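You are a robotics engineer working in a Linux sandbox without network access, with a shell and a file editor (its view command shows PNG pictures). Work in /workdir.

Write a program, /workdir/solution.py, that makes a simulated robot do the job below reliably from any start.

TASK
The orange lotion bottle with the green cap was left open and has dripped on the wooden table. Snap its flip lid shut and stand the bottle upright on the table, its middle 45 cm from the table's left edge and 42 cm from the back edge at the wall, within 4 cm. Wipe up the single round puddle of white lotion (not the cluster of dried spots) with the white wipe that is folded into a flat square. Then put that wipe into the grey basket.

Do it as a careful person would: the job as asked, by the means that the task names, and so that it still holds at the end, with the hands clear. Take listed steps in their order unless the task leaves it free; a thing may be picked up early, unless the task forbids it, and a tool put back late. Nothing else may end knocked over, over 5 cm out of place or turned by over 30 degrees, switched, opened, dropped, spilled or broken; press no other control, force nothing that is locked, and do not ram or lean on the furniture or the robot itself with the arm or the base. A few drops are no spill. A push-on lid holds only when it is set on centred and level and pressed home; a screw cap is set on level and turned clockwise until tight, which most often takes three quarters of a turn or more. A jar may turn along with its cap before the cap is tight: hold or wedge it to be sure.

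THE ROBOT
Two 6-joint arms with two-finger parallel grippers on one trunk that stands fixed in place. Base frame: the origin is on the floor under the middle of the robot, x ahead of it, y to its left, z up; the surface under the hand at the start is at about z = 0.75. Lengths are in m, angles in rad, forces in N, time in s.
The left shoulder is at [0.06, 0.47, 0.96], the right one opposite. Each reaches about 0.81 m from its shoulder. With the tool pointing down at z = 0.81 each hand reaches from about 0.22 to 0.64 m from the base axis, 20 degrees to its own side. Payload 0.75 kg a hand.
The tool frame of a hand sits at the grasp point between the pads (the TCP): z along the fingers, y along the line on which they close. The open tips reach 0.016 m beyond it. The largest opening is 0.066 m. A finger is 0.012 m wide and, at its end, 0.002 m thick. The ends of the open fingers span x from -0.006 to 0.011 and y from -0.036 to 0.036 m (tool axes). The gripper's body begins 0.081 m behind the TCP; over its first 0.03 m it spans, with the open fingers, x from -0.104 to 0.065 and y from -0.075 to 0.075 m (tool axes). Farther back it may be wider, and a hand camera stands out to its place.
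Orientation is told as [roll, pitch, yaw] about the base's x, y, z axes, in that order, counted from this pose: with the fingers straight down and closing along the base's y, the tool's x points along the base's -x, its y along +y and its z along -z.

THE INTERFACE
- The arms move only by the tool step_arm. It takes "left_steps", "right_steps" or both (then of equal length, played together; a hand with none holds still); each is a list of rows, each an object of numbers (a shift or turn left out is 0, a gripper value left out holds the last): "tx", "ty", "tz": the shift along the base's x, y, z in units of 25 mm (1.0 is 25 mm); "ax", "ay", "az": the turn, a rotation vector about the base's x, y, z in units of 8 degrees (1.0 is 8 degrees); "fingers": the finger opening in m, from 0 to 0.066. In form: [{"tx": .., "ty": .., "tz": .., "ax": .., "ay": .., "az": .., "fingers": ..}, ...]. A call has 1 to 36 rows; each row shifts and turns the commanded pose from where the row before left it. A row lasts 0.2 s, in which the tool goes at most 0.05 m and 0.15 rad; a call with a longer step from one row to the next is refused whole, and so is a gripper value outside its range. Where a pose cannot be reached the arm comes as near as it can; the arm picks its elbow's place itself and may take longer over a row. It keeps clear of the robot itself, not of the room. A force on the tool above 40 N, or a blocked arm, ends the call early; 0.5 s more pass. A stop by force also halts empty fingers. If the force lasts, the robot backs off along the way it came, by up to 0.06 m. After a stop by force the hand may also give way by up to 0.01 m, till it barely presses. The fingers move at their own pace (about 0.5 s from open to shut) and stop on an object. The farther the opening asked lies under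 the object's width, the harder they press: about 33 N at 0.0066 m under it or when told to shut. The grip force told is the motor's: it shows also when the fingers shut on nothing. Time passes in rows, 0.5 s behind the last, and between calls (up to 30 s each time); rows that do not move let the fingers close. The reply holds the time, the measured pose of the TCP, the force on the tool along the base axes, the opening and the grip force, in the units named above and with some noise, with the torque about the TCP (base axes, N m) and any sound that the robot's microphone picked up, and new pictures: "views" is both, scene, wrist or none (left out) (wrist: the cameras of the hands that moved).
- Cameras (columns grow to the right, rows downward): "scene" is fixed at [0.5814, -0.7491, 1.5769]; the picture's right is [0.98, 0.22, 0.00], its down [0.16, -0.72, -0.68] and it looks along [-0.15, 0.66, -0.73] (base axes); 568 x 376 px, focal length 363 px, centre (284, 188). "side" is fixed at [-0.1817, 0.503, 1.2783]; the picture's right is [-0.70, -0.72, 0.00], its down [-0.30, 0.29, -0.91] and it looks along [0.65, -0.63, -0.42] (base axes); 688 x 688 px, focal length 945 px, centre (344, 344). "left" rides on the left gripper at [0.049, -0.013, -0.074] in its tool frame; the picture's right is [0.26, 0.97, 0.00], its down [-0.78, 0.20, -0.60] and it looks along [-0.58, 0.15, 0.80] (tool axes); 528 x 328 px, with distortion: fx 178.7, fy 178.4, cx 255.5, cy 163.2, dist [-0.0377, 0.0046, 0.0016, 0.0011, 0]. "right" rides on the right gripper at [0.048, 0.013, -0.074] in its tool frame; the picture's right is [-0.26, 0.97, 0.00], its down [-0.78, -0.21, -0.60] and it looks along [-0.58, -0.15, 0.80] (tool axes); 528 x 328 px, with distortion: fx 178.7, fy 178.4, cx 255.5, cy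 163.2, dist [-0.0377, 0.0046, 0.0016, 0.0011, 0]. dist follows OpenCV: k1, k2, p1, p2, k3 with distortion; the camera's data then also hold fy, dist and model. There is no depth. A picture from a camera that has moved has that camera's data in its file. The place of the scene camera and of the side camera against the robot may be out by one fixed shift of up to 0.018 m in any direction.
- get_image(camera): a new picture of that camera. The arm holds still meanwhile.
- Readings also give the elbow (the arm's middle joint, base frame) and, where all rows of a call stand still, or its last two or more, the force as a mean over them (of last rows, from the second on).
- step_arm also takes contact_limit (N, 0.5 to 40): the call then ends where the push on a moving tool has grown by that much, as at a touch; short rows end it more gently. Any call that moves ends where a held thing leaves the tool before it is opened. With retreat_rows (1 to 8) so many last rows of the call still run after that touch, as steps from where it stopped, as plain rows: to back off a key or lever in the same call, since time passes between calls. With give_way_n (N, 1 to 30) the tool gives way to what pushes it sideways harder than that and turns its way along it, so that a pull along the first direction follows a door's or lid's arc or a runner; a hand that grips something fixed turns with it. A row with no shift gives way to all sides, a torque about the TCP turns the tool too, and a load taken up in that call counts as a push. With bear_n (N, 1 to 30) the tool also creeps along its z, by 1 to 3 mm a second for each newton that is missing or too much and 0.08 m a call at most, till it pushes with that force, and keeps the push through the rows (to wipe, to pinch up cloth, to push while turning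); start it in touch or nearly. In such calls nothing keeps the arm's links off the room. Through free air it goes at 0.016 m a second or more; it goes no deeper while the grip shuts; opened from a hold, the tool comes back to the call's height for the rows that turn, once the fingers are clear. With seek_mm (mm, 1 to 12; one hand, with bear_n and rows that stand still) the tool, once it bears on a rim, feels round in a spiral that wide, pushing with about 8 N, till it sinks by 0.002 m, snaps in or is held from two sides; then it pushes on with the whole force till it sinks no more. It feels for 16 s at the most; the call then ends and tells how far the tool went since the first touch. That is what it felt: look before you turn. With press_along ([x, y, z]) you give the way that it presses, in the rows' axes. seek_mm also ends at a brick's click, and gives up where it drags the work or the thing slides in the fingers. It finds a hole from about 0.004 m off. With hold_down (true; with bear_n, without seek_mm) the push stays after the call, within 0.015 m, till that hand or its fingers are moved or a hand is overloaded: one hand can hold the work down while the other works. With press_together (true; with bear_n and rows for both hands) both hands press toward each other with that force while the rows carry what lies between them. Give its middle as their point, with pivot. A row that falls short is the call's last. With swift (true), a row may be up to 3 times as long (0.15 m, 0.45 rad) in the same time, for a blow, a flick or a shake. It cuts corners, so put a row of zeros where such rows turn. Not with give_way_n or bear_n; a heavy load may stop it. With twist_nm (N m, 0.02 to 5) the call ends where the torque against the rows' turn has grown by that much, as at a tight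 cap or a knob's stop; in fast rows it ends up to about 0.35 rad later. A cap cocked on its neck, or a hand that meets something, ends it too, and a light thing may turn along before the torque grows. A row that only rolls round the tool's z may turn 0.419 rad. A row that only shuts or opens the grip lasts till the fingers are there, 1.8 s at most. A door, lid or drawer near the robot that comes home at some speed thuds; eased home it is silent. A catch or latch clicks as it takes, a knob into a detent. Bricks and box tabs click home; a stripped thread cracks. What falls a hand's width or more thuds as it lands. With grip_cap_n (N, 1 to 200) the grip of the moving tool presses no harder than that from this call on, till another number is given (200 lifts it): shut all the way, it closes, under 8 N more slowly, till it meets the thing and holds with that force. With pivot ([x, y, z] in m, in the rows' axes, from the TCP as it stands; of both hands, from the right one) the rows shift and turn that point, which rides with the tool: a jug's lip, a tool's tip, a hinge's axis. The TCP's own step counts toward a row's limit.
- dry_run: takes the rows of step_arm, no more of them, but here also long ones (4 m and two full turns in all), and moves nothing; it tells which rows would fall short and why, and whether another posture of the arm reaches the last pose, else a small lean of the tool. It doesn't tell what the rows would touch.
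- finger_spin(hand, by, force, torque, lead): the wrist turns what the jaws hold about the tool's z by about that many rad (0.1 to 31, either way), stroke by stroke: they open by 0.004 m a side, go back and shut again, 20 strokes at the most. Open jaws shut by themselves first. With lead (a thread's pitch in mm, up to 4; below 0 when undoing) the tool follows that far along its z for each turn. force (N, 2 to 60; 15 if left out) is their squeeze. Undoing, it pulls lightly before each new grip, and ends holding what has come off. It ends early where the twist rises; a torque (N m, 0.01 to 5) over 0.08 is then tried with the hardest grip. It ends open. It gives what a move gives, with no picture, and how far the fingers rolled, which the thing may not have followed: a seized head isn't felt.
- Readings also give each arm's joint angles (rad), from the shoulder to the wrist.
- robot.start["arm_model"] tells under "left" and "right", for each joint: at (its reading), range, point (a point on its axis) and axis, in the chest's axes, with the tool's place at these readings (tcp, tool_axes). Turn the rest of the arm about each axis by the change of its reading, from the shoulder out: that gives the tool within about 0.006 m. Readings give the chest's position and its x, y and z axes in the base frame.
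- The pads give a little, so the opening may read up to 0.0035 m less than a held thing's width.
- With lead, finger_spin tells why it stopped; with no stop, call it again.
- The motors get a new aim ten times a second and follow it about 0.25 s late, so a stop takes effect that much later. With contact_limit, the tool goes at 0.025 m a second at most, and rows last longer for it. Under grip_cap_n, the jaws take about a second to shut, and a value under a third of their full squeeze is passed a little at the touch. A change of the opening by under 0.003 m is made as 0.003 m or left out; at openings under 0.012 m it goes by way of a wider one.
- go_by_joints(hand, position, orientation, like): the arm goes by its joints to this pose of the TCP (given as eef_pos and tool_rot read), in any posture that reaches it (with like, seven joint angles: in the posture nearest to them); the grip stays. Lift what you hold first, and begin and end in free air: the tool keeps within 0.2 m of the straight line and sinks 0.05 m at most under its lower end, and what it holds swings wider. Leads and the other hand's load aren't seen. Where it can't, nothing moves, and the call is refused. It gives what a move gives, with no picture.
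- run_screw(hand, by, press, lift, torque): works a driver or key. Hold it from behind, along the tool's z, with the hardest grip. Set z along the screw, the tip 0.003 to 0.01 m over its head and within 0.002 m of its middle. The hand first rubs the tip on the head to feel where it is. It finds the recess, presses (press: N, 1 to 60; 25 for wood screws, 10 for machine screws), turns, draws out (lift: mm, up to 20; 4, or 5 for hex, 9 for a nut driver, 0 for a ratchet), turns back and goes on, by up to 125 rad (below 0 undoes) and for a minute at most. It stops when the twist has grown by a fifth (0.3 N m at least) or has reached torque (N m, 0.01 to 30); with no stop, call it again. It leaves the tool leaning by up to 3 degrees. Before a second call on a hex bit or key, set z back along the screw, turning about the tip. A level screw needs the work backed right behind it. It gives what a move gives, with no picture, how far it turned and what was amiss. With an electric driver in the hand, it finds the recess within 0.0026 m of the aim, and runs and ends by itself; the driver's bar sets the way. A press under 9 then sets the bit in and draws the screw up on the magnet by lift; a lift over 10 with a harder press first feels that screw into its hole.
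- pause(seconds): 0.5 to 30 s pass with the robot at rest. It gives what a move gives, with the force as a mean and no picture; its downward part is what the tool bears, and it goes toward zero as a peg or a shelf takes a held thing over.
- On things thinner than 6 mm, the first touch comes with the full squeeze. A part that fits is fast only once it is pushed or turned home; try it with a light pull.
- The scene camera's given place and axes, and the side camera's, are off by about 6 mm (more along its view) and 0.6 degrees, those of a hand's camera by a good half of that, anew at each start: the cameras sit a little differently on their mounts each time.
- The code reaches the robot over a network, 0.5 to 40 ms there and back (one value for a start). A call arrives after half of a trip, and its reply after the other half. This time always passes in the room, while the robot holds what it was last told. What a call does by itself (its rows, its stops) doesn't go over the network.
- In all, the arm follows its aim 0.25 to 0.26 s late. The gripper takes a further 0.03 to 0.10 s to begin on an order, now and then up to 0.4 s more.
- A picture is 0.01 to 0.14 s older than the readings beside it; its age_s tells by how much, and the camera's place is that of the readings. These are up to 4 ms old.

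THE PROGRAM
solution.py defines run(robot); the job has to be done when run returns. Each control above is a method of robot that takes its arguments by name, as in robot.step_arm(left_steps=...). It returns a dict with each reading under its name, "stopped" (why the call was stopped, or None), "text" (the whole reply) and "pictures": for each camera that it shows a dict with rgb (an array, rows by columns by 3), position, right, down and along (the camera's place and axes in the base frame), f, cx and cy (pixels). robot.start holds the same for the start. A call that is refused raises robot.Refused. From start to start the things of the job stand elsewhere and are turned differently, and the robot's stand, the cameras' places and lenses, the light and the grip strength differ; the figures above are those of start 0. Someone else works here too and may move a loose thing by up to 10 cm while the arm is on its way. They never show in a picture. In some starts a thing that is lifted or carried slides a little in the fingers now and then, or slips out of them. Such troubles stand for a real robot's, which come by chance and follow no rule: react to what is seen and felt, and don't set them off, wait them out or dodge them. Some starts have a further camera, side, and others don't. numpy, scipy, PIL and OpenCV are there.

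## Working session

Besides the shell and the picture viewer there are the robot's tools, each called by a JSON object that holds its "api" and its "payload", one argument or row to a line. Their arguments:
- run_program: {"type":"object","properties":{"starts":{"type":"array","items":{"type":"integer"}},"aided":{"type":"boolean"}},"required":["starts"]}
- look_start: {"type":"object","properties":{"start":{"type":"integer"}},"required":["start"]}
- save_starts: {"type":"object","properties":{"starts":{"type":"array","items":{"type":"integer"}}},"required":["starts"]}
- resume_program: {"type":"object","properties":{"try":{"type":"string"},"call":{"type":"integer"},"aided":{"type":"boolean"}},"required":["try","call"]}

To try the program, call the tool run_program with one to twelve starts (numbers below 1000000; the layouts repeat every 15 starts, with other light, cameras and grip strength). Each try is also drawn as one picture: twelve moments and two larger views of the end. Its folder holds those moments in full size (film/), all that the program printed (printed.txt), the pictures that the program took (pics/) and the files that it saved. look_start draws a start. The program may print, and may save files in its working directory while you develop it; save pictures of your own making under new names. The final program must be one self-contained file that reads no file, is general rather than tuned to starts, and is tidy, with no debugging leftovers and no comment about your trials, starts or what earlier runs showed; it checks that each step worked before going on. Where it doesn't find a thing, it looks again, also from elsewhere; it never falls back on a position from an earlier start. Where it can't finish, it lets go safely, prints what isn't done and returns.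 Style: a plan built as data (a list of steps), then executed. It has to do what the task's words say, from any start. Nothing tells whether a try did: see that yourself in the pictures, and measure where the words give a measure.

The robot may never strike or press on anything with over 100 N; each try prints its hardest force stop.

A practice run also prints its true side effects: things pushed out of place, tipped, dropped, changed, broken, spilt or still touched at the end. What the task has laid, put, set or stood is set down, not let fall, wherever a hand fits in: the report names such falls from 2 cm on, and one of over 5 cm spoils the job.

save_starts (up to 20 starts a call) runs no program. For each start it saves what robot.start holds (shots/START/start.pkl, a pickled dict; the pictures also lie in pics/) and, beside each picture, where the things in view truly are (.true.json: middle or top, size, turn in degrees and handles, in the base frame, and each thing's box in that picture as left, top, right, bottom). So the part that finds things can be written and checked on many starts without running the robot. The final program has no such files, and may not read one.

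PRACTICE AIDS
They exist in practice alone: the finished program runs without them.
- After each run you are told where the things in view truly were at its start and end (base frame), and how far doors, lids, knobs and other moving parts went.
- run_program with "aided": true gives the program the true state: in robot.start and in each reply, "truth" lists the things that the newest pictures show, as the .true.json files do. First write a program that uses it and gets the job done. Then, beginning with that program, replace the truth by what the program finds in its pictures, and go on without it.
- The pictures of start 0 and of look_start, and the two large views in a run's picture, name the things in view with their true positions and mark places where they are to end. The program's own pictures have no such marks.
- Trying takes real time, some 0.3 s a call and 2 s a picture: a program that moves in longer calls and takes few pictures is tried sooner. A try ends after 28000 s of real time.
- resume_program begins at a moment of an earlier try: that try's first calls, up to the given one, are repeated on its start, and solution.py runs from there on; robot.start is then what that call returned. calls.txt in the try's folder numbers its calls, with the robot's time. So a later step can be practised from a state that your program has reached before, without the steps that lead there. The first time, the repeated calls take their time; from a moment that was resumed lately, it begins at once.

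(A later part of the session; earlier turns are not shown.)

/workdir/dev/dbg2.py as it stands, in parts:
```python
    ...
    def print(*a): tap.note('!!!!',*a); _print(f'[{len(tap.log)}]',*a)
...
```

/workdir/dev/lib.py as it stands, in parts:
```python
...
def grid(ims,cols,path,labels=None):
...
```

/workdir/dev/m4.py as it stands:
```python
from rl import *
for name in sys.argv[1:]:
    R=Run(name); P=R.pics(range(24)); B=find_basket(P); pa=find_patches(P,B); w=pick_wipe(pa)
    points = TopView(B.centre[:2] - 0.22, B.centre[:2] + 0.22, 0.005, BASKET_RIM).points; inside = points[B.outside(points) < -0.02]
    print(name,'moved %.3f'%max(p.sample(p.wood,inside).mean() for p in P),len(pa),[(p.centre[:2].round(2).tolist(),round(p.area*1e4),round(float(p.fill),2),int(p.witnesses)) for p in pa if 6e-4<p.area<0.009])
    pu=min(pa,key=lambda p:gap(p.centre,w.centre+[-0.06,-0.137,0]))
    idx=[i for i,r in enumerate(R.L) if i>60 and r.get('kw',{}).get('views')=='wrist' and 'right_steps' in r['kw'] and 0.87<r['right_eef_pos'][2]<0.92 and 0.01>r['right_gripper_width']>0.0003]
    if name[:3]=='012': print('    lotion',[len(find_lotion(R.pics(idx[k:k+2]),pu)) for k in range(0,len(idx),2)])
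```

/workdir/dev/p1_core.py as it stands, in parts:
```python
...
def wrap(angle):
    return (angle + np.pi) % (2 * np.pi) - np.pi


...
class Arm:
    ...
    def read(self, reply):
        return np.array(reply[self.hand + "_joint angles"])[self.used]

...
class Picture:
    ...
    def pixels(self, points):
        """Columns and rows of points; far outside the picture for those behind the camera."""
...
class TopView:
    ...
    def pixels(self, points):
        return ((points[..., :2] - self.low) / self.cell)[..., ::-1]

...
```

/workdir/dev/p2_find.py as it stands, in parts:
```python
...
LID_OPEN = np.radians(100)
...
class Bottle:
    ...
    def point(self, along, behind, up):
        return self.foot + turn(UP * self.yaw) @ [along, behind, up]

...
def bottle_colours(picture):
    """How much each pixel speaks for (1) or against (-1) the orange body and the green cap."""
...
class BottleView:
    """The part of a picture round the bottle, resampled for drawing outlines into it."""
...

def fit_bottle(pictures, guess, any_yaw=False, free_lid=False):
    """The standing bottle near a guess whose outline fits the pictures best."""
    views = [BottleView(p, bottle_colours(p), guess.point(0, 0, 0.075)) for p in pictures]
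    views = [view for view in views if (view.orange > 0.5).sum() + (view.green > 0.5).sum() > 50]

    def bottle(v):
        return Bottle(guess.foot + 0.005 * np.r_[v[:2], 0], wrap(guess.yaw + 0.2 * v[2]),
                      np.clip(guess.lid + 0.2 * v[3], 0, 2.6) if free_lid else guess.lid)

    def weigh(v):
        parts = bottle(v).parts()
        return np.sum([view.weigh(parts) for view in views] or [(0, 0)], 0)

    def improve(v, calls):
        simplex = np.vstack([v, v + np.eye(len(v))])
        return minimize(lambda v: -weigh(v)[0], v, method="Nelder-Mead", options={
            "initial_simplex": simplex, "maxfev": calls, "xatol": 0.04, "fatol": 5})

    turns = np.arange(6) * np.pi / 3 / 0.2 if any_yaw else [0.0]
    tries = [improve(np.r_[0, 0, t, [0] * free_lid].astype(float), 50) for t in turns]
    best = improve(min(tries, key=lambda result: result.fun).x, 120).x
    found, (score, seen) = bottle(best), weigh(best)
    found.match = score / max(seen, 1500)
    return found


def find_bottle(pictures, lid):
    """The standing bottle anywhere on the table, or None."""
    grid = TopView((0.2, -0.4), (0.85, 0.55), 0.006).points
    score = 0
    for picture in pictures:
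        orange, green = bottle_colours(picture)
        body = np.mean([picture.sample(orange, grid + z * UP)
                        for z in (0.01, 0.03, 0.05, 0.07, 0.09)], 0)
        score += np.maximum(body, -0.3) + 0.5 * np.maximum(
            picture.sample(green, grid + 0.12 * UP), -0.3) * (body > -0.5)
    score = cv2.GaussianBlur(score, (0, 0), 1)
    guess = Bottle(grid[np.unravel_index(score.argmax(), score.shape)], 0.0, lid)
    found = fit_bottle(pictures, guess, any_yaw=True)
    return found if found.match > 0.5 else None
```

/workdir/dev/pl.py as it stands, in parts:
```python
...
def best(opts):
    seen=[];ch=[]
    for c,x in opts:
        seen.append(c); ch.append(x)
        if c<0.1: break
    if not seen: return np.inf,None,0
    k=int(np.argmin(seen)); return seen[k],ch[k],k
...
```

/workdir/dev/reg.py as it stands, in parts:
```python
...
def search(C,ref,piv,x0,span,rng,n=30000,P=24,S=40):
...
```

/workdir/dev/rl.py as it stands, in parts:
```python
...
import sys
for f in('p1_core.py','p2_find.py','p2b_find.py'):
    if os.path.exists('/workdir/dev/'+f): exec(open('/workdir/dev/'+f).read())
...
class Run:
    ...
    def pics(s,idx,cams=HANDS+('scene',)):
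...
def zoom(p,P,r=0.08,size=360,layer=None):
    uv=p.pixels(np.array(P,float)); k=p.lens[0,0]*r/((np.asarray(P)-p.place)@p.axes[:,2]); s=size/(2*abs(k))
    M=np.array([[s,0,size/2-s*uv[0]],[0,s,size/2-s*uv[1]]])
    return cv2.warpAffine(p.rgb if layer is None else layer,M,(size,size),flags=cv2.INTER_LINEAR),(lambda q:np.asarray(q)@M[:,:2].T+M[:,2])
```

```bash
cd /workdir/runs; cat 012_start4/printed.txt | head -30; awk '/pick up the folded wipe/{f=1} f' 012_start4/dbg.txt | cut -c1-230 | head -90
```

```text
[119] wipe up the puddle: there is still lotion on the table
[136] wipe up the puddle: there is still lotion on the table
[153] wipe up the puddle: there is still lotion on the table
[153] Not done: wipe up the puddle; put the wipe into the basket; take the hands away
==== pick up the folded wipe
84 r t=124 n=1 [ 281.4 -359.5 1052.6] tilt 2.3 yaw 25.8 roll -0.4 q [-2. 85.  4.] F [5.0, 2.9, 1.7] w 0.0499 0.0  
   -> easiest take the wipe 6 0.05 [0.43, 0.44, 0.5, 0.52, 0.62, 0.05] 0.1s
85 r t=127 n=12 [332.6   1.5 873.1] tilt 16.2 yaw 50.1 roll -0.4 q [-6. 50. 16.] F [-7.8, -15.5, 0.2] w 0.0499 0.0  
86 r t=127 n=1 [333.2   3.6 872.3] tilt 16.3 yaw 50.2 roll -0.4 q [-6. 50. 16.] F [-9.3, -17.6, 0.7] w 0.0499 0.1 {'views': 'both'} 
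   -> pick_wipe Patch([0.3366 0.0097] [0.081 0.082] 0.92)
87 r t=129 n=2 [335.2   6.7 812.1] tilt 16.8 yaw 50.1 roll -0.2 q [-6. 41. 17.] F [1.1, 1.9, 5.6] w 0.0499 0.1  
88 r t=130 n=4 [334.2   7.  775.8] tilt 16.1 yaw 49.6 roll 0.2 q [-6. 38. 17.] F [-4.9, -7.0, 5.2] w 0.0499 0.2  
89 r t=131 n=1 [333.9   6.9 775.3] tilt 15.8 yaw 49.9 roll 0.1 q [-6. 38. 17.] F [-9.5, -18.1, 2.7] w 0.0499 0.1  
90 r t=131 n=1 [335.5   9.4 779.6] tilt 15.9 yaw 49.8 roll 0.1 q [-6. 39. 17.] F [-5.9, -11.6, -2.6] w 0.0499 0.0  
91 r t=132 n=1 [335.2   9.1 778.5] tilt 16.0 yaw 50.2 roll -0.0 q [-6. 39. 17.] F [6.0, 14.1, -2.2] w 0.0499 0.1  
92 r t=134 n=8 [339.1  14.2 771.4] tilt 16.8 yaw 50.2 roll 0.2 q [-6. 38. 17.] F [-8.1, -13.5, 6.6] w 0.0499 0.0 {'bear_n': 4}  ## bottle [0.571, 0.096, 0.809] -55.0 0 wipe [0.341, 0.015, 0.752]  0.759 basket [0.653, -0.189, 0.788
93 r t=140 n=3 [342.9  18.6 771.3] tilt 17.7 yaw 50.3 roll 0.3 q [-6. 37. 17.] F [-5.3, -8.7, 7.3] w 0.0029 6.0 {'bear_n': 4}  ## bottle [0.571, 0.096, 0.809] -55.0 0 wipe [0.345, 0.018, 0.754]  0.768 basket [0.653, -0.189, 0.788]
94 r t=142 n=7 [331.    2.2 809.2] tilt 13.5 yaw 50.1 roll -0.8 q [-6. 46. 16.] F [2.7, 4.7, -6.8] w 0.0029 6.5   ## bottle [0.571, 0.096, 0.809] -55.0 0 wipe [0.333, 0.001, 0.789]  0.805 basket [0.653, -0.189, 0.788] -57.0 0 lid 
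95 r t=143 n=3 [334.3   9.5 836.5] tilt 15.9 yaw 50.2 roll 0.1 q [-5. 46. 16.] F [-1.4, -1.8, -8.6] w 0.0029 6.3   ## bottle [0.571, 0.096, 0.809] -55.0 0 wipe [0.336, 0.009, 0.817]  0.832 basket [0.653, -0.189, 0.788] -57.0 0 lid
==== wipe up the puddle
   -> easiest reach the puddle 1 0.03 [0.03] 0.0s
96 r t=144 n=4 [253.5 -66.1 835.9] tilt 8.9 yaw 48.0 roll 0.1 q [-5. 44. 23.] F [7.9, 15.9, -3.7] w 0.0029 6.8   ## bottle [0.571, 0.096, 0.809] -55.0 0 wipe [0.254, -0.069, 0.816]  0.833 basket [0.653, -0.189, 0.788] -57.0 0 lid 
97 r t=145 n=2 [250.9 -68.5 832.8] tilt 8.9 yaw 47.9 roll 0.2 q [-5. 43. 23.] F [2.0, 6.3, 3.3] w 0.0029 5.8   ## bottle [0.571, 0.096, 0.809] -55.0 0 wipe [0.252, -0.071, 0.813]  0.83 basket [0.653, -0.189, 0.788] -57.0 0 lid -0.
98 r t=147 n=6 [251.1 -72.6 779.9] tilt 8.0 yaw 47.5 roll 0.3 q [-5. 36. 23.] F [-1.0, 1.2, 6.3] w 0.0029 6.5   ## bottle [0.571, 0.096, 0.809] -55.0 0 wipe [0.252, -0.075, 0.761]  0.778 basket [0.653, -0.189, 0.788] -57.0 0 lid -
99 r t=148 n=1 [250.6 -74.6 774.6] tilt 7.3 yaw 48.0 roll -0.4 q [-6. 36. 23.] F [-5.3, -14.1, 2.4] w 0.0029 6.8   ## bottle [0.571, 0.096, 0.809] -55.0 0 wipe [0.251, -0.077, 0.757]  0.773 basket [0.653, -0.189, 0.788] -57.0 0 li
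100 r t=149 n=5 [250.9 -72.6 770.6] tilt 7.2 yaw 48.0 roll -0.4 q [-6. 36. 23.] F [-5.4, -14.3, 8.7] w 0.0029 6.6 {'bear_n': 3}  ## bottle [0.571, 0.096, 0.809] -55.0 0 wipe [0.252, -0.076, 0.754]  0.767 basket [0.653, -0.189, 0.7
101 r t=153 n=15 [ 256.  -173.3  769.5] tilt 9.9 yaw 48.1 roll 0.2 q [-5. 21. 15.] F [5.1, 16.0, 12.4] w 0.0029 6.7 {'bear_n': 3}  ## bottle [0.571, 0.096, 0.809] -55.0 0 wipe [0.258, -0.175, 0.754]  0.765 basket [0.653, -0.189, 0
102 r t=156 n=15 [263.8 -87.5 770.5] tilt 7.8 yaw 47.9 roll -0.3 q [-5. 34. 21.] F [-5.2, -15.9, 7.3] w 0.0029 6.5 {'bear_n': 3}  ## bottle [0.571, 0.096, 0.809] -55.0 0 wipe [0.264, -0.091, 0.754]  0.766 basket [0.653, -0.189, 0.
103 r t=160 n=15 [ 281.3 -172.4  770.1] tilt 9.9 yaw 48.2 roll 0.3 q [-3. 22.  9.] F [5.5, 16.5, 11.8] w 0.0029 6.8 {'bear_n': 3}  ## bottle [0.571, 0.096, 0.809] -55.0 0 wipe [0.283, -0.174, 0.753]  0.765 basket [0.653, -0.189, 0
104 r t=163 n=15 [291.1 -88.9 770.4] tilt 7.6 yaw 48.0 roll -0.1 q [-4. 35. 16.] F [-6.5, -16.2, 7.1] w 0.0029 6.7 {'bear_n': 3}  ## bottle [0.571, 0.096, 0.809] -55.0 0 wipe [0.292, -0.093, 0.753]  0.766 basket [0.653, -0.189, 0.
105 r t=165 n=6 [289.3 -87.6 824.5] tilt 7.3 yaw 48.4 roll 0.0 q [-3. 44. 15.] F [-2.5, -3.4, -9.4] w 0.0029 6.4   ## bottle [0.571, 0.096, 0.809] -55.0 0 wipe [0.291, -0.091, 0.799]  0.82 basket [0.653, -0.189, 0.788] -57.0 0 lid
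   -> easiest reach the puddle 1 0.03 [0.03] 0.0s
106 r t=166 n=2 [252.  -67.2 827.1] tilt 8.4 yaw 48.1 roll -0.3 q [-6. 43. 23.] F [7.4, 16.0, -3.6] w 0.0029 6.1   ## bottle [0.571, 0.096, 0.809] -55.0 0 wipe [0.254, -0.07, 0.803]  0.823 basket [0.653, -0.189, 0.788] -57.0 0 lid
107 r t=168 n=5 [250.2 -69.  781.5] tilt 8.6 yaw 48.2 roll 0.2 q [-5. 35. 23.] F [2.0, 5.0, 5.8] w 0.0029 6.3   ## bottle [0.571, 0.096, 0.809] -55.0 0 wipe [0.253, -0.073, 0.76]  0.777 basket [0.653, -0.189, 0.788] -57.0 0 lid -0
108 r t=168 n=1 [251.3 -71.9 775.7] tilt 7.9 yaw 47.9 roll -0.0 q [-5. 35. 23.] F [-6.6, -14.5, 3.5] w 0.0029 6.4   ## bottle [0.571, 0.096, 0.809] -55.0 0 wipe [0.254, -0.075, 0.756]  0.771 basket [0.653, -0.189, 0.788] -57.0 0 l
109 r t=170 n=5 [251.5 -71.4 770.8] tilt 7.5 yaw 47.9 roll -0.1 q [-5. 35. 23.] F [-5.8, -10.9, 8.4] w 0.0029 6.2 {'bear_n': 3}  ## bottle [0.571, 0.096, 0.809] -55.0 0 wipe [0.254, -0.075, 0.753]  0.766 basket [0.653, -0.189, 0.7
110 r t=173 n=15 [ 257.5 -173.3  770. ] tilt 10.2 yaw 47.8 roll 0.6 q [-4. 20. 14.] F [4.7, 15.9, 11.5] w 0.0026 6.3 {'bear_n': 3}  ## bottle [0.571, 0.096, 0.809] -55.0 0 wipe [0.261, -0.175, 0.753]  0.765 basket [0.653, -0.189, 
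111 r t=177 n=15 [263.2 -88.6 769.9] tilt 7.9 yaw 47.4 roll 0.1 q [-5. 33. 21.] F [-5.7, -15.8, 8.0] w 0.0029 6.4 {'bear_n': 3}  ## bottle [0.571, 0.096, 0.809] -55.0 0 wipe [0.266, -0.092, 0.753]  0.766 basket [0.653, -0.189, 0.7
112 r t=179 n=15 [277.1 -88.  771.3] tilt 8.7 yaw 47.9 roll 0.7 q [-4. 33. 17.] F [-6.5, -11.3, 1.3] w 0.0029 6.2 {'bear_n': 3} ['stopped in row 8 (right hand): the force on the tool passed its limit at 40 N (the readings are from
113 r t=181 n=16 [ 295.5 -165.7  770.9] tilt 10.1 yaw 47.9 roll 0.7 q [-1. 24.  7.] F [6.7, 14.3, 0.4] w 0.0026 6.7 {'bear_n': 3} ['stopped in row 8 (right hand): the force on the tool passed its limit at 40 N (the readings are fr
114 r t=183 n=7 [ 293.3 -171.4  827. ] tilt 7.2 yaw 47.5 roll 0.1 q [-2. 37.  8.] F [-0.5, -3.7, -10.5] w 0.0029 6.6   ## bottle [0.571, 0.096, 0.809] -55.0 0 wipe [0.297, -0.173, 0.805]  0.823 basket [0.653, -0.189, 0.788] -57.0 
115 r t=184 n=4 [ 344.1 -248.2  891.4] tilt 8.1 yaw 45.1 roll 0.2 q [ 0. 47. -6.] F [-2.3, -0.6, -9.8] w 0.0029 6.8   ## bottle [0.571, 0.096, 0.809] -55.0 0 wipe [0.348, -0.251, 0.869]  0.887 basket [0.653, -0.189, 0.788] -57.0 0
116 r t=185 n=1 [ 344.3 -249.   892.1] tilt 8.1 yaw 44.9 roll 0.3 q [ 0. 47. -6.] F [-1.6, -0.1, -10.2] w 0.0029 6.3 {'views': 'wrist'}  ## bottle [0.571, 0.096, 0.809] -55.0 0 wipe [0.349, -0.251, 0.869]  0.887 basket [0.653, -0.
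117 r t=187 n=8 [270.1  15.2 885. ] tilt 8.6 yaw 10.6 roll -1.4 q [-10.  69.  64.] F [-6.5, -20.5, -2.2] w 0.0026 6.4   ## bottle [0.571, 0.096, 0.809] -55.0 0 wipe [0.271, 0.014, 0.862]  0.881 basket [0.653, -0.189, 0.788] -57.0 
118 r t=188 n=1 [269.5  16.7 885. ] tilt 8.6 yaw 10.5 roll -1.4 q [-10.  70.  64.] F [-7.2, -22.3, -2.9] w 0.0026 6.6 {'views': 'wrist'}  ## bottle [0.571, 0.096, 0.809] -55.0 0 wipe [0.271, 0.016, 0.862]  0.88 basket [0.653, -0.1
   -> find_lotion 31 pts
!!!! wipe up the puddle: there is still lotion on the table
==== getting clear
==== wipe up the puddle
   -> easiest reach the puddle 3 0.04 [0.17, 0.23, 0.04] 0.0s
119 r t=189 n=3 [279.7 -53.3 820.5] tilt 6.9 yaw 23.6 roll -0.7 q [-8. 50. 47.] F [7.9, 17.9, -4.5] w 0.0026 6.7   ## bottle [0.571, 0.096, 0.809] -55.0 0 wipe [0.281, -0.055, 0.798]  0.816 basket [0.653, -0.189, 0.788] -57.0 0 li
120 r t=190 n=5 [281.7 -52.7 782.7] tilt 8.4 yaw 24.4 roll 0.3 q [-9. 42. 47.] F [1.7, 5.2, 5.9] w 0.0026 6.5   ## bottle [0.571, 0.096, 0.809] -55.0 0 wipe [0.284, -0.055, 0.761]  0.777 basket [0.653, -0.189, 0.788] -57.0 0 lid -
121 r t=191 n=1 [280.2 -55.3 773.8] tilt 7.6 yaw 24.4 roll -0.3 q [-9. 42. 47.] F [-5.8, -15.6, 3.1] w 0.0026 6.3   ## bottle [0.571, 0.096, 0.809] -55.0 0 wipe [0.282, -0.057, 0.755]  0.769 basket [0.653, -0.189, 0.788] -57.0 0 l
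122 r t=192 n=5 [279.8 -54.1 769.9] tilt 7.6 yaw 24.4 roll -0.3 q [-9. 41. 48.] F [-5.9, -15.8, 11.0] w 0.0026 6.5 {'bear_n': 3}  ## bottle [0.571, 0.096, 0.809] -55.0 0 wipe [0.282, -0.056, 0.753]  0.766 basket [0.653, -0.189, 0.
123 r t=196 n=12 [ 284.6 -128.   769.8] tilt 9.5 yaw 24.3 roll 1.3 q [-10.  29.  44.] F [6.4, 17.2, 10.2] w 0.0026 6.1 {'bear_n': 3}  ## bottle [0.571, 0.096, 0.809] -55.0 0 wipe [0.287, -0.129, 0.753]  0.765 basket [0.653, -0.189
124 r t=198 n=12 [282.4 -67.1 770.7] tilt 8.3 yaw 24.4 roll -0.2 q [-10.  39.  47.] F [-6.1, -17.3, 9.0] w 0.0029 6.4 {'bear_n': 3}  ## bottle [0.571, 0.096, 0.809] -55.0 0 wipe [0.284, -0.07, 0.753]  0.765 basket [0.653, -0.189, 
125 r t=200 n=7 [280.2 -69.1 821. ] tilt 7.2 yaw 24.1 roll -0.6 q [-8. 47. 46.] F [-1.5, -3.7, -8.2] w 0.0026 6.7   ## bottle [0.571, 0.096, 0.809] -55.0 0 wipe [0.282, -0.071, 0.798]  0.816 basket [0.653, -0.189, 0.788] -57.0 0 l
   -> easiest reach the puddle 1 0.03 [0.03] 0.0s
126 r t=202 n=4 [280.3 -49.5 828.4] tilt 8.0 yaw 49.1 roll 0.7 q [-3. 47. 17.] F [-7.7, -13.2, 3.7] w 0.0026 6.6   ## bottle [0.571, 0.096, 0.809] -55.0 0 wipe [0.284, -0.051, 0.806]  0.824 basket [0.653, -0.189, 0.788] -57.0 0 li
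127 r t=203 n=6 [280.1 -51.3 778.3] tilt 7.8 yaw 49.9 roll 0.3 q [-4. 40. 17.] F [-0.1, -1.4, 4.3] w 0.0026 6.5   ## bottle [0.571, 0.096, 0.809] -55.0 0 wipe [0.284, -0.053, 0.757]  0.774 basket [0.653, -0.189, 0.788] -57.0 0 lid
128 r t=205 n=5 [280.7 -50.5 770.8] tilt 8.0 yaw 50.0 roll 0.3 q [-4. 39. 17.] F [-0.4, -2.0, 5.8] w 0.0026 6.5 {'bear_n': 3}  ## bottle [0.571, 0.096, 0.809] -55.0 0 wipe [0.284, -0.053, 0.753]  0.766 basket [0.653, -0.189, 0.788
129 r t=208 n=12 [ 284.2 -130.8  770.5] tilt 10.3 yaw 50.0 roll 0.9 q [-2. 26. 10.] F [6.4, 17.2, 11.1] w 0.0026 6.3 {'bear_n': 3}  ## bottle [0.571, 0.096, 0.809] -55.0 0 wipe [0.288, -0.132, 0.753]  0.765 basket [0.653, -0.189, 
130 r t=211 n=12 [280.3 -67.2 770.5] tilt 8.4 yaw 49.7 roll 0.4 q [-4. 36. 16.] F [-6.0, -16.3, 9.0] w 0.0029 6.4 {'bear_n': 3}  ## bottle [0.571, 0.096, 0.809] -55.0 0 wipe [0.284, -0.071, 0.753]  0.765 basket [0.653, -0.189, 0.7
131 r t=213 n=7 [280.3 -64.2 825.7] tilt 7.5 yaw 49.2 roll 0.1 q [-4. 45. 17.] F [-1.7, -3.8, -8.7] w 0.0026 6.2   ## bottle [0.571, 0.096, 0.809] -55.0 0 wipe [0.283, -0.066, 0.804]  0.821 basket [0.653, -0.189, 0.788] -57.0 0 li
132 r t=214 n=6 [ 345.7 -241.1  900.5] tilt 9.1 yaw 45.1 roll 0.4 q [ 1. 48. -6.] F [10.4, 9.5, -4.0] w 0.0026 6.5   ## bottle [0.571, 0.096, 0.809] -55.0 0 wipe [0.351, -0.243, 0.878]  0.895 basket [0.653, -0.189, 0.788] -57.0 0 
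133 r t=215 n=1 [ 345.8 -242.7  900.6] tilt 9.0 yaw 44.9 roll 0.4 q [ 1. 48. -6.] F [9.9, 10.2, -3.9] w 0.0026 6.4 {'views': 'wrist'}  ## bottle [0.571, 0.096, 0.809] -55.0 0 wipe [0.351, -0.244, 0.879]  0.896 basket [0.653, -0.18
134 r t=217 n=8 [268.2  13.9 889.3] tilt 8.8 yaw 10.2 roll -1.4 q [-10.  70.  65.] F [-7.0, -20.8, -2.6] w 0.0026 6.4   ## bottle [0.571, 0.096, 0.809] -55.0 0 wipe [0.27, 0.013, 0.867]  0.885 basket [0.653, -0.189, 0.788] -57.0 0
135 r t=218 n=1 [268.9  15.6 889.9] tilt 8.8 yaw 10.0 roll -1.3 q [-10.  70.  65.] F [-8.4, -22.0, -1.9] w 0.0026 6.7 {'views': 'wrist'}  ## bottle [0.571, 0.096, 0.809] -55.0 0 wipe [0.27, 0.014, 0.867]  0.885 basket [0.653, -0.1
   -> find_lotion 42 pts
!!!! wipe up the puddle: there is still lotion on the table
==== getting clear
==== wipe up the puddle
   -> easiest reach the puddle 3 0.04 [0.17, 0.23, 0.04] 0.0s
136 r t=219 n=3 [279.3 -50.3 822.4] tilt 7.0 yaw 23.9 roll -0.6 q [-8. 50. 47.] F [7.1, 17.1, -5.3] w 0.0026 6.3   ## bottle [0.571, 0.096, 0.809] -55.0 0 wipe [0.281, -0.052, 0.8]  0.818 basket [0.653, -0.189, 0.788] -57.0 0 lid 
137 r t=221 n=5 [280.9 -50.4 782. ] tilt 8.2 yaw 24.3 roll 0.3 q [-9. 42. 48.] F [0.9, 5.6, 5.1] w 0.0026 6.3   ## bottle [0.571, 0.096, 0.809] -55.0 0 wipe [0.283, -0.052, 0.76]  0.777 basket [0.653, -0.189, 0.788] -57.0 0 lid -0
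138 r t=222 n=1 [280.1 -53.  773.3] tilt 7.5 yaw 24.7 roll -0.4 q [-9. 42. 47.] F [-7.8, -15.1, 3.1] w 0.0026 6.4   ## bottle [0.571, 0.096, 0.809] -55.0 0 wipe [0.282, -0.054, 0.754]  0.769 basket [0.653, -0.189, 0.788] -57.0 0 l
139 r t=223 n=5 [281.  -50.9 770.4] tilt 7.6 yaw 24.8 roll -0.3 q [-9. 42. 47.] F [-8.3, -14.9, 11.7] w 0.0026 6.2 {'bear_n': 3}  ## bottle [0.571, 0.096, 0.809] -55.0 0 wipe [0.283, -0.053, 0.753]  0.765 basket [0.653, -0.189, 0.
140 r t=226 n=12 [ 285.6 -128.6  769.9] tilt 9.3 yaw 24.6 roll 1.2 q [-10.  29.  43.] F [5.2, 17.9, 10.1] w 0.0026 5.8 {'bear_n': 3}  ## bottle [0.571, 0.096, 0.809] -55.0 0 wipe [0.289, -0.128, 0.753]  0.765 basket [0.653, -0.189
141 r t=229 n=12 [282.5 -64.1 769.9] tilt 8.1 yaw 24.8 roll -0.2 q [-9. 39. 47.] F [-5.4, -17.2, 8.4] w 0.0029 6.6 {'bear_n': 3}  ## bottle [0.571, 0.096, 0.809] -55.0 0 wipe [0.285, -0.067, 0.753]  0.765 basket [0.653, -0.189, 0.
142 r t=230 n=6 [280.4 -64.3 821.2] tilt 7.2 yaw 24.2 roll -0.5 q [-8. 48. 46.] F [-1.7, -3.9, -9.2] w 0.0026 6.6   ## bottle [0.571, 0.096, 0.809] -55.0 0 wipe [0.283, -0.066, 0.8]  0.817 basket [0.653, -0.189, 0.788] -57.0 0 lid
   -> easiest reach the puddle 1 0.03 [0.03] 0.0s
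143 r t=232 n=4 [282.2 -44.1 830.8] tilt 8.5 yaw 49.0 roll 1.0 q [-3. 47. 17.] F [-7.9, -14.1, 2.5] w 0.0026 6.2   ## bottle [0.571, 0.096, 0.809] -55.0 0 wipe [0.286, -0.046, 0.808]  0.825 basket [0.653, -0.189, 0.788] -57.0 0 li
144 r t=234 n=6 [282.3 -47.1 780.8] tilt 8.2 yaw 49.7 roll 0.6 q [-3. 40. 17.] F [2.9, 4.4, 5.1] w 0.0026 6.0   ## bottle [0.571, 0.096, 0.809] -55.0 0 wipe [0.286, -0.049, 0.76]  0.776 basket [0.653, -0.189, 0.788] -57.0 0 lid -0
145 r t=235 n=5 [281.5 -48.4 770.7] tilt 7.8 yaw 49.8 roll 0.5 q [-3. 39. 17.] F [-2.7, -4.6, 5.5] w 0.0026 6.4 {'bear_n': 3}  ## bottle [0.571, 0.096, 0.809] -55.0 0 wipe [0.286, -0.05, 0.753]  0.766 basket [0.653, -0.189, 0.788]
146 r t=238 n=12 [ 285.7 -127.2  770.1] tilt 10.3 yaw 49.9 roll 0.9 q [-2. 27. 10.] F [5.8, 16.2, 11.5] w 0.0026 6.2 {'bear_n': 3}  ## bottle [0.571, 0.096, 0.809] -55.0 0 wipe [0.29, -0.128, 0.753]  0.765 basket [0.653, -0.189, 0
147 r t=241 n=12 [282.  -66.1 770.1] tilt 8.4 yaw 49.6 roll 0.4 q [-4. 36. 16.] F [-5.9, -15.7, 10.0] w 0.0029 6.1 {'bear_n': 3}  ## bottle [0.571, 0.096, 0.809] -55.0 0 wipe [0.286, -0.068, 0.753]  0.765 basket [0.653, -0.189, 0.
148 r t=243 n=7 [282.  -61.2 825. ] tilt 7.2 yaw 49.5 roll -0.0 q [-4. 46. 17.] F [-1.7, -4.0, -9.6] w 0.0026 6.2   ## bottle [0.571, 0.096, 0.809] -55.0 0 wipe [0.285, -0.063, 0.803]  0.821 basket [0.653, -0.189, 0.788] -57.0 0 l
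149 r t=245 n=6 [ 345.  -242.2  901.2] tilt 9.4 yaw 45.2 roll 0.6 q [ 1. 47. -6.] F [11.5, 9.3, -2.5] w 0.0026 6.3   ## bottle [0.571, 0.096, 0.809] -55.0 0 wipe [0.35, -0.244, 0.88]  0.897 basket [0.653, -0.189, 0.788] -57.0 0 li
150 r t=245 n=1 [ 344.8 -243.5  901.9] tilt 9.3 yaw 45.0 roll 0.7 q [ 1. 48. -6.] F [11.4, 10.0, -4.7] w 0.0026 6.2 {'views': 'wrist'}  ## bottle [0.571, 0.096, 0.809] -55.0 0 wipe [0.35, -0.245, 0.88]  0.897 basket [0.653, -0.189
151 r t=247 n=8 [268.6  13.7 888.4] tilt 9.0 yaw 10.3 roll -1.7 q [-10.  70.  65.] F [-7.0, -20.8, -2.0] w 0.0026 6.5   ## bottle [0.571, 0.096, 0.809] -55.0 0 wipe [0.27, 0.013, 0.866]  0.883 basket [0.653, -0.189, 0.788] -57.0 0
152 r t=248 n=1 [268.9  14.6 887.8] tilt 9.0 yaw 10.1 roll -1.7 q [-10.  70.  65.] F [-6.2, -22.1, -2.6] w 0.0026 6.2 {'views': 'wrist'}  ## bottle [0.571, 0.096, 0.809] -55.0 0 wipe [0.271, 0.014, 0.866]  0.883 basket [0.653, -0.
   -> find_lotion 42 pts
!!!! wipe up the puddle: there is still lotion on the table
==== getting clear
```

```bash
cd /workdir/runs; for d in 012_start{0,1,5,7,10} 011_start3; do echo "## $d"; grep -B1 -A1 "n=8 .*'bear_n': 4" $d/dbg.txt | sed 's/roll.*F \[/F [/; s/## bottle.*wipe/wipe/; s/basket.*//' | cut -c1-170; done; cd ../dev; python m4.py 009_start13 009_start9 011_start3 012_start0 012_start1 012_start4 012_start5 012_start7 012_start10 | cut -c1-260
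```

```text
## 012_start0
83 r t=126 n=4 [345.1   8.5 777.6] tilt 16.6 yaw 49.1 F [0.9, 1.2, 5.3] w 0.05 0.1  
84 r t=128 n=8 [346.2   9.8 771.6] tilt 16.7 yaw 49.3 F [-6.8, -12.2, 8.5] w 0.05 0.1 {'bear_n': 4}  wipe [0.34, 0.014, 0.752]  0.76 
85 r t=134 n=3 [347.3  11.5 771.1] tilt 16.9 yaw 49.1 F [-3.7, -5.6, 9.4] w 0.003 4.1 {'bear_n': 4}  wipe [0.341, 0.015, 0.755]  0.774 
## 012_start1
83 r t=123 n=1 [346.  -44.  777.3] tilt 7.8 yaw 46.2 F [-9.5, -13.3, 2.6] w 0.0501 0.2  
84 r t=126 n=8 [348.2 -40.4 768.6] tilt 8.2 yaw 46.3 F [-9.0, -11.8, 10.1] w 0.0501 0.1 {'bear_n': 4}  wipe [0.341, -0.034, 0.752]  0.759 
85 r t=128 n=3 [350.4 -40.  768.6] tilt 8.5 yaw 46.3 F [-5.3, -8.4, 9.8] w 0.0021 33.0 {'bear_n': 4}  wipe [0.343, -0.035, 0.754]  0.771 
## 012_start5
90 r t=130 n=1 [340.4 -87.8 777. ] tilt 8.1 yaw 43.9 F [-2.6, -5.0, -5.5] w 0.0498 0.0  
91 r t=132 n=8 [343.7 -82.1 772.2] tilt 9.2 yaw 43.9 F [-7.4, -11.4, 4.9] w 0.0498 0.1 {'bear_n': 4} 
92 r t=133 n=3 [345.  -80.2 767.5] tilt 9.2 yaw 43.9 F [-7.9, -10.2, 7.2] w 0.0 20.5 {'bear_n': 4}  wipe [0.34, -0.087, 0.752]  0.758 
--
101 r t=148 n=4 [335.8 -94.1 777.3] tilt 8.0 yaw 44.0 F [-8.6, -9.2, 5.6] w 0.0498 0.1  
102 r t=150 n=8 [339.  -90.9 767. ] tilt 8.5 yaw 44.0 F [-8.1, -9.5, 11.1] w 0.0498 0.0 {'bear_n': 4}  wipe [0.337, -0.09, 0.752]  0.759 
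103 r t=156 n=3 [341.1 -89.4 766.8] tilt 9.1 yaw 43.7 F [-2.5, -5.0, 9.6] w 0.003 3.2 {'bear_n': 4}  wipe [0.34, -0.091, 0.754]  0.77 
## 012_start7
89 r t=131 n=1 [334.5  11.4 776. ] tilt 15.8 yaw 50.2 F [-4.5, -9.6, -3.7] w 0.0505 0.0  
90 r t=133 n=8 [339.3  20.5 771.3] tilt 17.0 yaw 50.3 F [-7.2, -13.3, 4.4] w 0.0505 0.1 {'bear_n': 4} 
91 r t=134 n=3 [340.8  21.5 766.1] tilt 17.2 yaw 50.4 F [-9.9, -18.0, 6.5] w 0.0 23.9 {'bear_n': 4}  wipe [0.339, 0.013, 0.752]  0.758 
--
105 r t=154 n=1 [328.4   2.4 774.8] tilt 15.8 yaw 50.2 F [6.8, 12.7, -8.8] w 0.0499 0.0  
106 r t=156 n=8 [333.8   7.7 773.5] tilt 17.0 yaw 50.1 F [-9.4, -15.2, 5.2] w 0.0499 0.1 {'bear_n': 4} 
107 r t=157 n=3 [335.1   8.9 768.4] tilt 17.1 yaw 50.3 F [-8.8, -15.8, 5.0] w 0.0 21.7 {'bear_n': 4} 
--
117 r t=173 n=1 [328.6   1.5 776.4] tilt 16.4 yaw 50.3 F [-10.0, -16.8, 2.8] w 0.0495 0.1  
118 r t=175 n=8 [333.5   6.6 765.9] tilt 16.7 yaw 50.1 F [-8.3, -15.2, 11.1] w 0.0495 0.3 {'bear_n': 4}  wipe [0.336, 0.006, 0.752]  0.759 
119 r t=181 n=3 [335.8   8.5 766.4] tilt 16.9 yaw 50.0 F [-3.7, -6.2, 8.4] w 0.0025 6.9 {'bear_n': 4}  wipe [0.337, 0.007, 0.754]  0.774 
## 012_start10
79 r t=122 n=1 [339.6 -34.9 778.6] tilt 7.8 yaw 47.1 F [-3.0, -2.8, -4.6] w 0.0496 0.0  
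80 r t=124 n=8 [345.4 -29.9 772.3] tilt 9.4 yaw 47.0 F [-10.1, -14.8, 5.0] w 0.0496 0.1 {'bear_n': 4} 
81 r t=125 n=3 [346.9 -28.9 767.6] tilt 9.4 yaw 47.1 F [-10.1, -14.4, 5.8] w 0.0 25.8 {'bear_n': 4}  wipe [0.339, -0.037, 0.752]  0.758 
--
93 r t=143 n=1 [335.4 -42.8 776.6] tilt 8.0 yaw 47.5 F [-1.5, -2.9, -2.1] w 0.05 0.1  
94 r t=145 n=8 [339.4 -36.6 768.2] tilt 9.4 yaw 47.5 F [-9.4, -14.7, 6.3] w 0.05 0.0 {'bear_n': 4}  wipe [0.335, -0.044, 0.752]  0.76 
95 r t=148 n=3 [343.2 -32.8 767.1] tilt 10.1 yaw 47.6 F [-4.0, -7.4, 9.0] w 0.0 25.4 {'bear_n': 4}  wipe [0.32, -0.023, 0.752]  0.759 
--
107 r t=166 n=4 [312.6 -32.3 777.9] tilt 8.2 yaw 50.2 F [2.4, 3.7, 4.8] w 0.05 0.1  
108 r t=168 n=8 [313.5 -31.6 767.4] tilt 8.3 yaw 50.3 F [-5.4, -9.0, 12.0] w 0.05 0.1 {'bear_n': 4}  wipe [0.315, -0.032, 0.752]  0.761 
109 r t=174 n=3 [315.1 -30.9 767.2] tilt 8.3 yaw 50.0 F [-2.8, -3.7, 10.8] w 0.003 9.0 {'bear_n': 4}  wipe [0.315, -0.032, 0.755]  0.772 
## 011_start3
86 r t=133 n=1 [342.4 -93.6 777.3] tilt 8.1 yaw -6.8 F [-3.9, -7.0, -2.7] w 0.0497 0.0  
87 r t=135 n=8 [344.5 -88.4 769.1] tilt 8.7 yaw -6.4 F [-9.4, -12.2, 6.7] w 0.0497 0.2 {'bear_n': 4} 
88 r t=137 n=3 [347.  -86.1 768.9] tilt 9.2 yaw -6.2 F [-7.6, -9.7, 9.7] w 0.0021 21.4 {'bear_n': 4} 
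009_start13 moved 0.024 19 [([0.28, -0.13], 31, 0.76, 6), ([0.34, 0.01], 62, 0.94, 7), ([0.37, 0.19], 6, 0.49, 0), ([0.65, -0.48], 35, 0.66, 1), ([0.76, 0.31], 8, 0.65, 0), ([0.79, 0.06], 47, 0.49, 0), ([0.82, 0.3], 9, 0.58, 0)]
009_start9 moved 0.019 13 [([0.28, -0.17], 32, 0.77, 4), ([0.34, -0.03], 62, 0.95, 4), ([0.56, -0.74], 10, 0.67, 0), ([0.66, -0.52], 30, 0.69, 0), ([0.8, -0.71], 53, 0.24, 0), ([0.78, 0.03], 30, 0.57, 0)]
011_start3 moved 0.024 19 [([0.28, -0.23], 32, 0.76, 5), ([0.34, -0.09], 62, 0.94, 4), ([0.65, -0.73], 39, 0.62, 0), ([0.65, -0.59], 28, 0.68, 0), ([0.78, -0.04], 28, 0.7, 0), ([0.8, -0.71], 10, 0.69, 0)]
012_start0 moved 0.026 28 [([0.16, -0.04], 17, 0.73, 0), ([0.28, -0.13], 33, 0.78, 4), ([0.35, 0.01], 65, 0.91, 3), ([0.66, -0.47], 14, 0.7, 0), ([0.77, 0.31], 9, 0.66, 0), ([0.8, 0.07], 33, 0.68, 0), ([0.81, 0.21], 15, 0.73, 0), ([0.83, -0.62], 6, 0.58, 0)]
    lotion []
012_start1 moved 0.011 23 [([0.16, 0.39], 11, 0.82, 0), ([0.28, -0.18], 33, 0.79, 5), ([0.35, -0.04], 63, 0.92, 6), ([0.66, -0.7], 63, 0.62, 0), ([0.66, -0.54], 30, 0.68, 0), ([0.76, 0.25], 6, 0.63, 0), ([0.8, 0.01], 33, 0.71, 0), ([0.83, -0.73], 16, 0.66, 0),
    lotion [0, 0, 0]
012_start4 moved 0.031 32 [([0.17, 0.33], 59, 0.59, 0), ([0.27, -0.13], 32, 0.77, 5), ([0.34, 0.01], 62, 0.94, 7), ([0.64, -0.49], 29, 0.7, 0), ([0.76, -0.48], 52, 0.75, 0), ([0.76, 0.3], 7, 0.67, 0), ([0.8, 0.04], 53, 0.5, 1), ([0.79, -0.6], 9, 0.63, 0), ([0.
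    lotion [0, 0, 0]
012_start5 moved 0.010 23 [([0.16, -0.2], 13, 0.73, 0), ([0.28, -0.23], 32, 0.79, 2), ([0.34, -0.09], 63, 0.94, 3), ([0.36, 0.08], 7, 0.65, 0), ([0.65, -0.72], 38, 0.77, 1), ([0.66, -0.58], 30, 0.7, 0), ([0.76, 0.21], 7, 0.77, 0), ([0.8, -0.05], 54, 0.77, 0), 
    lotion [0, 0, 0]
012_start7 moved 0.008 21 [([0.28, -0.13], 32, 0.77, 5), ([0.34, 0.01], 62, 0.92, 6), ([0.65, -0.47], 35, 0.66, 1), ([0.76, 0.31], 8, 0.76, 0), ([0.79, 0.07], 38, 0.64, 0), ([0.79, 0.22], 20, 0.77, 0), ([0.81, -0.42], 17, 0.75, 0)]
    lotion [0, 0, 1]
012_start10 moved 0.012 23 [([0.28, -0.18], 33, 0.77, 4), ([0.34, -0.04], 62, 0.93, 4), ([0.65, -0.51], 34, 0.62, 0), ([0.67, -0.7], 73, 0.64, 1), ([0.79, 0.03], 32, 0.72, 0), ([0.79, 0.17], 21, 0.77, 0), ([0.82, -0.7], 54, 0.48, 0), ([0.81, -0.45], 11, 0.76, 
    lotion [0, 0, 0]
```

```bash
cd /workdir/dev; python - <<'EOF'
import re
s=open('p2_find.py').read()
old=s[s.index("def fit_bottle("):s.index("def find_bottle(")]
new='''def bottle_views(pictures, bottle):
    """The views of a bottle's surroundings that have some of its colours in them."""
    views = [BottleView(p, bottle_colours(p), bottle.point(0, 0, 0.075)) for p in pictures]
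    return [view for view in views if (view.orange > 0.5).sum() + (view.green > 0.5).sum() > 50]


def weigh(views, bottle):
    parts = bottle.parts()
    return np.sum([view.weigh(parts) for view in views] or [(0, 0)], 0)


def fit_bottle(pictures, guess, any_yaw=False):
    """The standing bottle near a guess whose outline fits the pictures best."""
    views = bottle_views(pictures, guess)

    def bottle(v):
        return Bottle(guess.foot + 0.005 * np.r_[v[:2], 0], wrap(guess.yaw + 0.2 * v[2]), guess.lid)

    def improve(v, calls):
        options = {"initial_simplex": np.vstack([v, v + np.eye(3)]), "maxfev": calls,
                   "xatol": 0.04, "fatol": 5}
        return minimize(lambda v: -weigh(views, bottle(v))[0], v, method="Nelder-Mead",
                        options=options)

    turns = np.arange(6) * np.pi / 3 / 0.2 if any_yaw else [0.0]
    tries = [improve(np.array([0.0, 0.0, t]), 50) for t in turns]
    found = bottle(improve(min(tries, key=lambda result: result.fun).x, 120).x)
    score, seen = weigh(views, found)
    found.match = score / max(seen, 1500)
    return found


def lid_angle(pictures, bottle):
    """How far the lid of a bottle at a known place stands open."""
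    views = bottle_views(pictures, bottle)
    return max(np.radians(np.arange(120, -1, -5)),
               key=lambda lid: weigh(views, Bottle(bottle.foot, bottle.yaw, lid))[0])


'''
open('p2_find.py','w').write(s.replace(old,new))
EOF
cat > l1.py <<'EOF'
from rl import *
import re
for name in sys.argv[1:]:
    R=Run(name); lines=open(R.dir+'/dbg.txt').read().split('\n')
    fits=[(k,l) for k,l in enumerate(lines) if 'fit_bottle' in l]
    ck=next(k for k,l in enumerate(lines) if 'click' in l)
    before=[f for f in fits if f[0]<ck][-1]; after=[f for f in fits if f[0]>ck][0]
    m=re.search(r'Bottle\(\[ *([-\d.]+) +([-\d.]+) *\] yaw (-?\d+)',before[1]); b=Bottle(np.array([float(m[1]),float(m[2]),0.75]),np.radians(float(m[3])),0)
    i=int(lines[after[0]-1].split()[0]); j=int(lines[before[0]-1].split()[0])
    P=R.pics([i]); v=bottle_views(P,b)
    print(name,'shut',np.degrees(lid_angle(P,b)),'open',np.degrees(lid_angle(R.pics([j]),b)),[int(weigh(v,Bottle(b.foot,b.yaw,np.radians(a)))[0]) for a in (0,5,10,15,20,30,45,60,100)])
EOF
python l1.py 011_start3 012_start0 012_start1 012_start4 012_start5 012_start7 012_start10
```

```text
011_start3 shut 5.0 open 95.0 [1070, 1073, 1059, 1038, 1013, 972, 967, 988, 987]
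012_start0 shut 0.0 open 85.0 [1178, 1174, 1168, 1160, 1151, 1142, 1141, 1142, 1161]
012_start1 shut 5.0 open 90.0 [1412, 1419, 1416, 1417, 1418, 1408, 1403, 1394, 1374]
012_start4 shut 90.0 open 100.0 [1105, 1092, 1071, 1056, 1054, 1048, 1058, 1082, 1153]
012_start5 shut 0.0 open 105.00000000000001 [1217, 1197, 1158, 1121, 1086, 1049, 1059, 1083, 1110]
012_start7 shut 119.99999999999999 open 70.0 [1321, 1305, 1295, 1282, 1280, 1269, 1262, 1259, 1303]
012_start10 shut 5.0 open 95.0 [1463, 1466, 1456, 1451, 1446, 1442, 1440, 1436, 1421]
```

```bash
cd /workdir/dev; cat > l2.py <<'EOF'
from rl import *
import re
ims=[];lab=[]
for name in sys.argv[1:]:
    R=Run(name); lines=open(R.dir+'/dbg.txt').read().split('\n')
    fits=[(k,l) for k,l in enumerate(lines) if 'fit_bottle' in l]
    ck=next(k for k,l in enumerate(lines) if 'click' in l)
    before=[f for f in fits if f[0]<ck][-1]; after=[f for f in fits if f[0]>ck][0]
    m=re.search(r'Bottle\(\[ *([-\d.]+) +([-\d.]+) *\] yaw (-?\d+)',before[1]); b=Bottle(np.array([float(m[1]),float(m[2]),0.75]),np.radians(float(m[3])),0)
    i=int(lines[after[0]-1].split()[0]); j=int(lines[before[0]-1].split()[0])
    for k in (j-2,j,i):
        for p in R.pics([k])[:1]:
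            im,f=zoom(p,b.point(0,0,0.125),0.06,260)
            for part in Bottle(b.foot,b.yaw,LID_OPEN if k<i else 0).parts()[1:]:
                cv2.polylines(im,[cv2.convexHull(f(p.pixels(part)).astype(np.int32))],True,(255,0,255),1)
            ims.append(im); lab.append(f'{name} {k}')
    print(lines[ck][:150])
grid(ims,6,'../view/a.png',lab)
EOF
python l2.py 011_start3 012_start0 012_start1 012_start4 012_start5 012_start7
```

```text
63 r t=96 n=1 [321.2  34.7 901.2] tilt 44.6 yaw 79.7 roll 0.0 q [ 50.  22. -62.] F [-8.5, -13.7, 4.4] w 0.0 15.9  ['heard: click']
57 r t=88 n=1 [341.3  90.6 902.7] tilt 44.9 yaw 80.0 roll -0.1 q [ 34.  28. -48.] F [5.8, 8.5, 5.3] w 0.0 26.0  ['heard: click'] ## bottle [0.326, 0.0
61 r t=88 n=1 [339.7  53.3 901.8] tilt 45.1 yaw 79.6 roll 0.2 q [ 47.  25. -59.] F [3.4, 3.3, 7.1] w 0.0 26.1  ['heard: click'] ## bottle [0.327, 0.05
61 r t=91 n=1 [317.3 100.4 903. ] tilt 44.9 yaw 80.2 roll -0.1 q [ 31.  23. -41.] F [4.7, 5.3, 8.8] w 0.0 25.6  ['heard: click'] ## bottle [0.33, 0.10
62 r t=90 n=1 [318.1  32.  900.5] tilt 44.9 yaw 80.0 roll 0.1 q [ 51.  22. -61.] F [-8.2, -11.8, 6.5] w 0.0 19.9  ['heard: click'] ## bottle [0.332, 0
63 r t=91 n=1 [339.1 108.2 898.5] tilt 45.1 yaw 80.0 roll 0.0 q [ 30.  26. -45.] F [0.8, 5.5, 11.1] w 0.0 23.4  ['heard: click'] ## bottle [0.336, 0.1
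```

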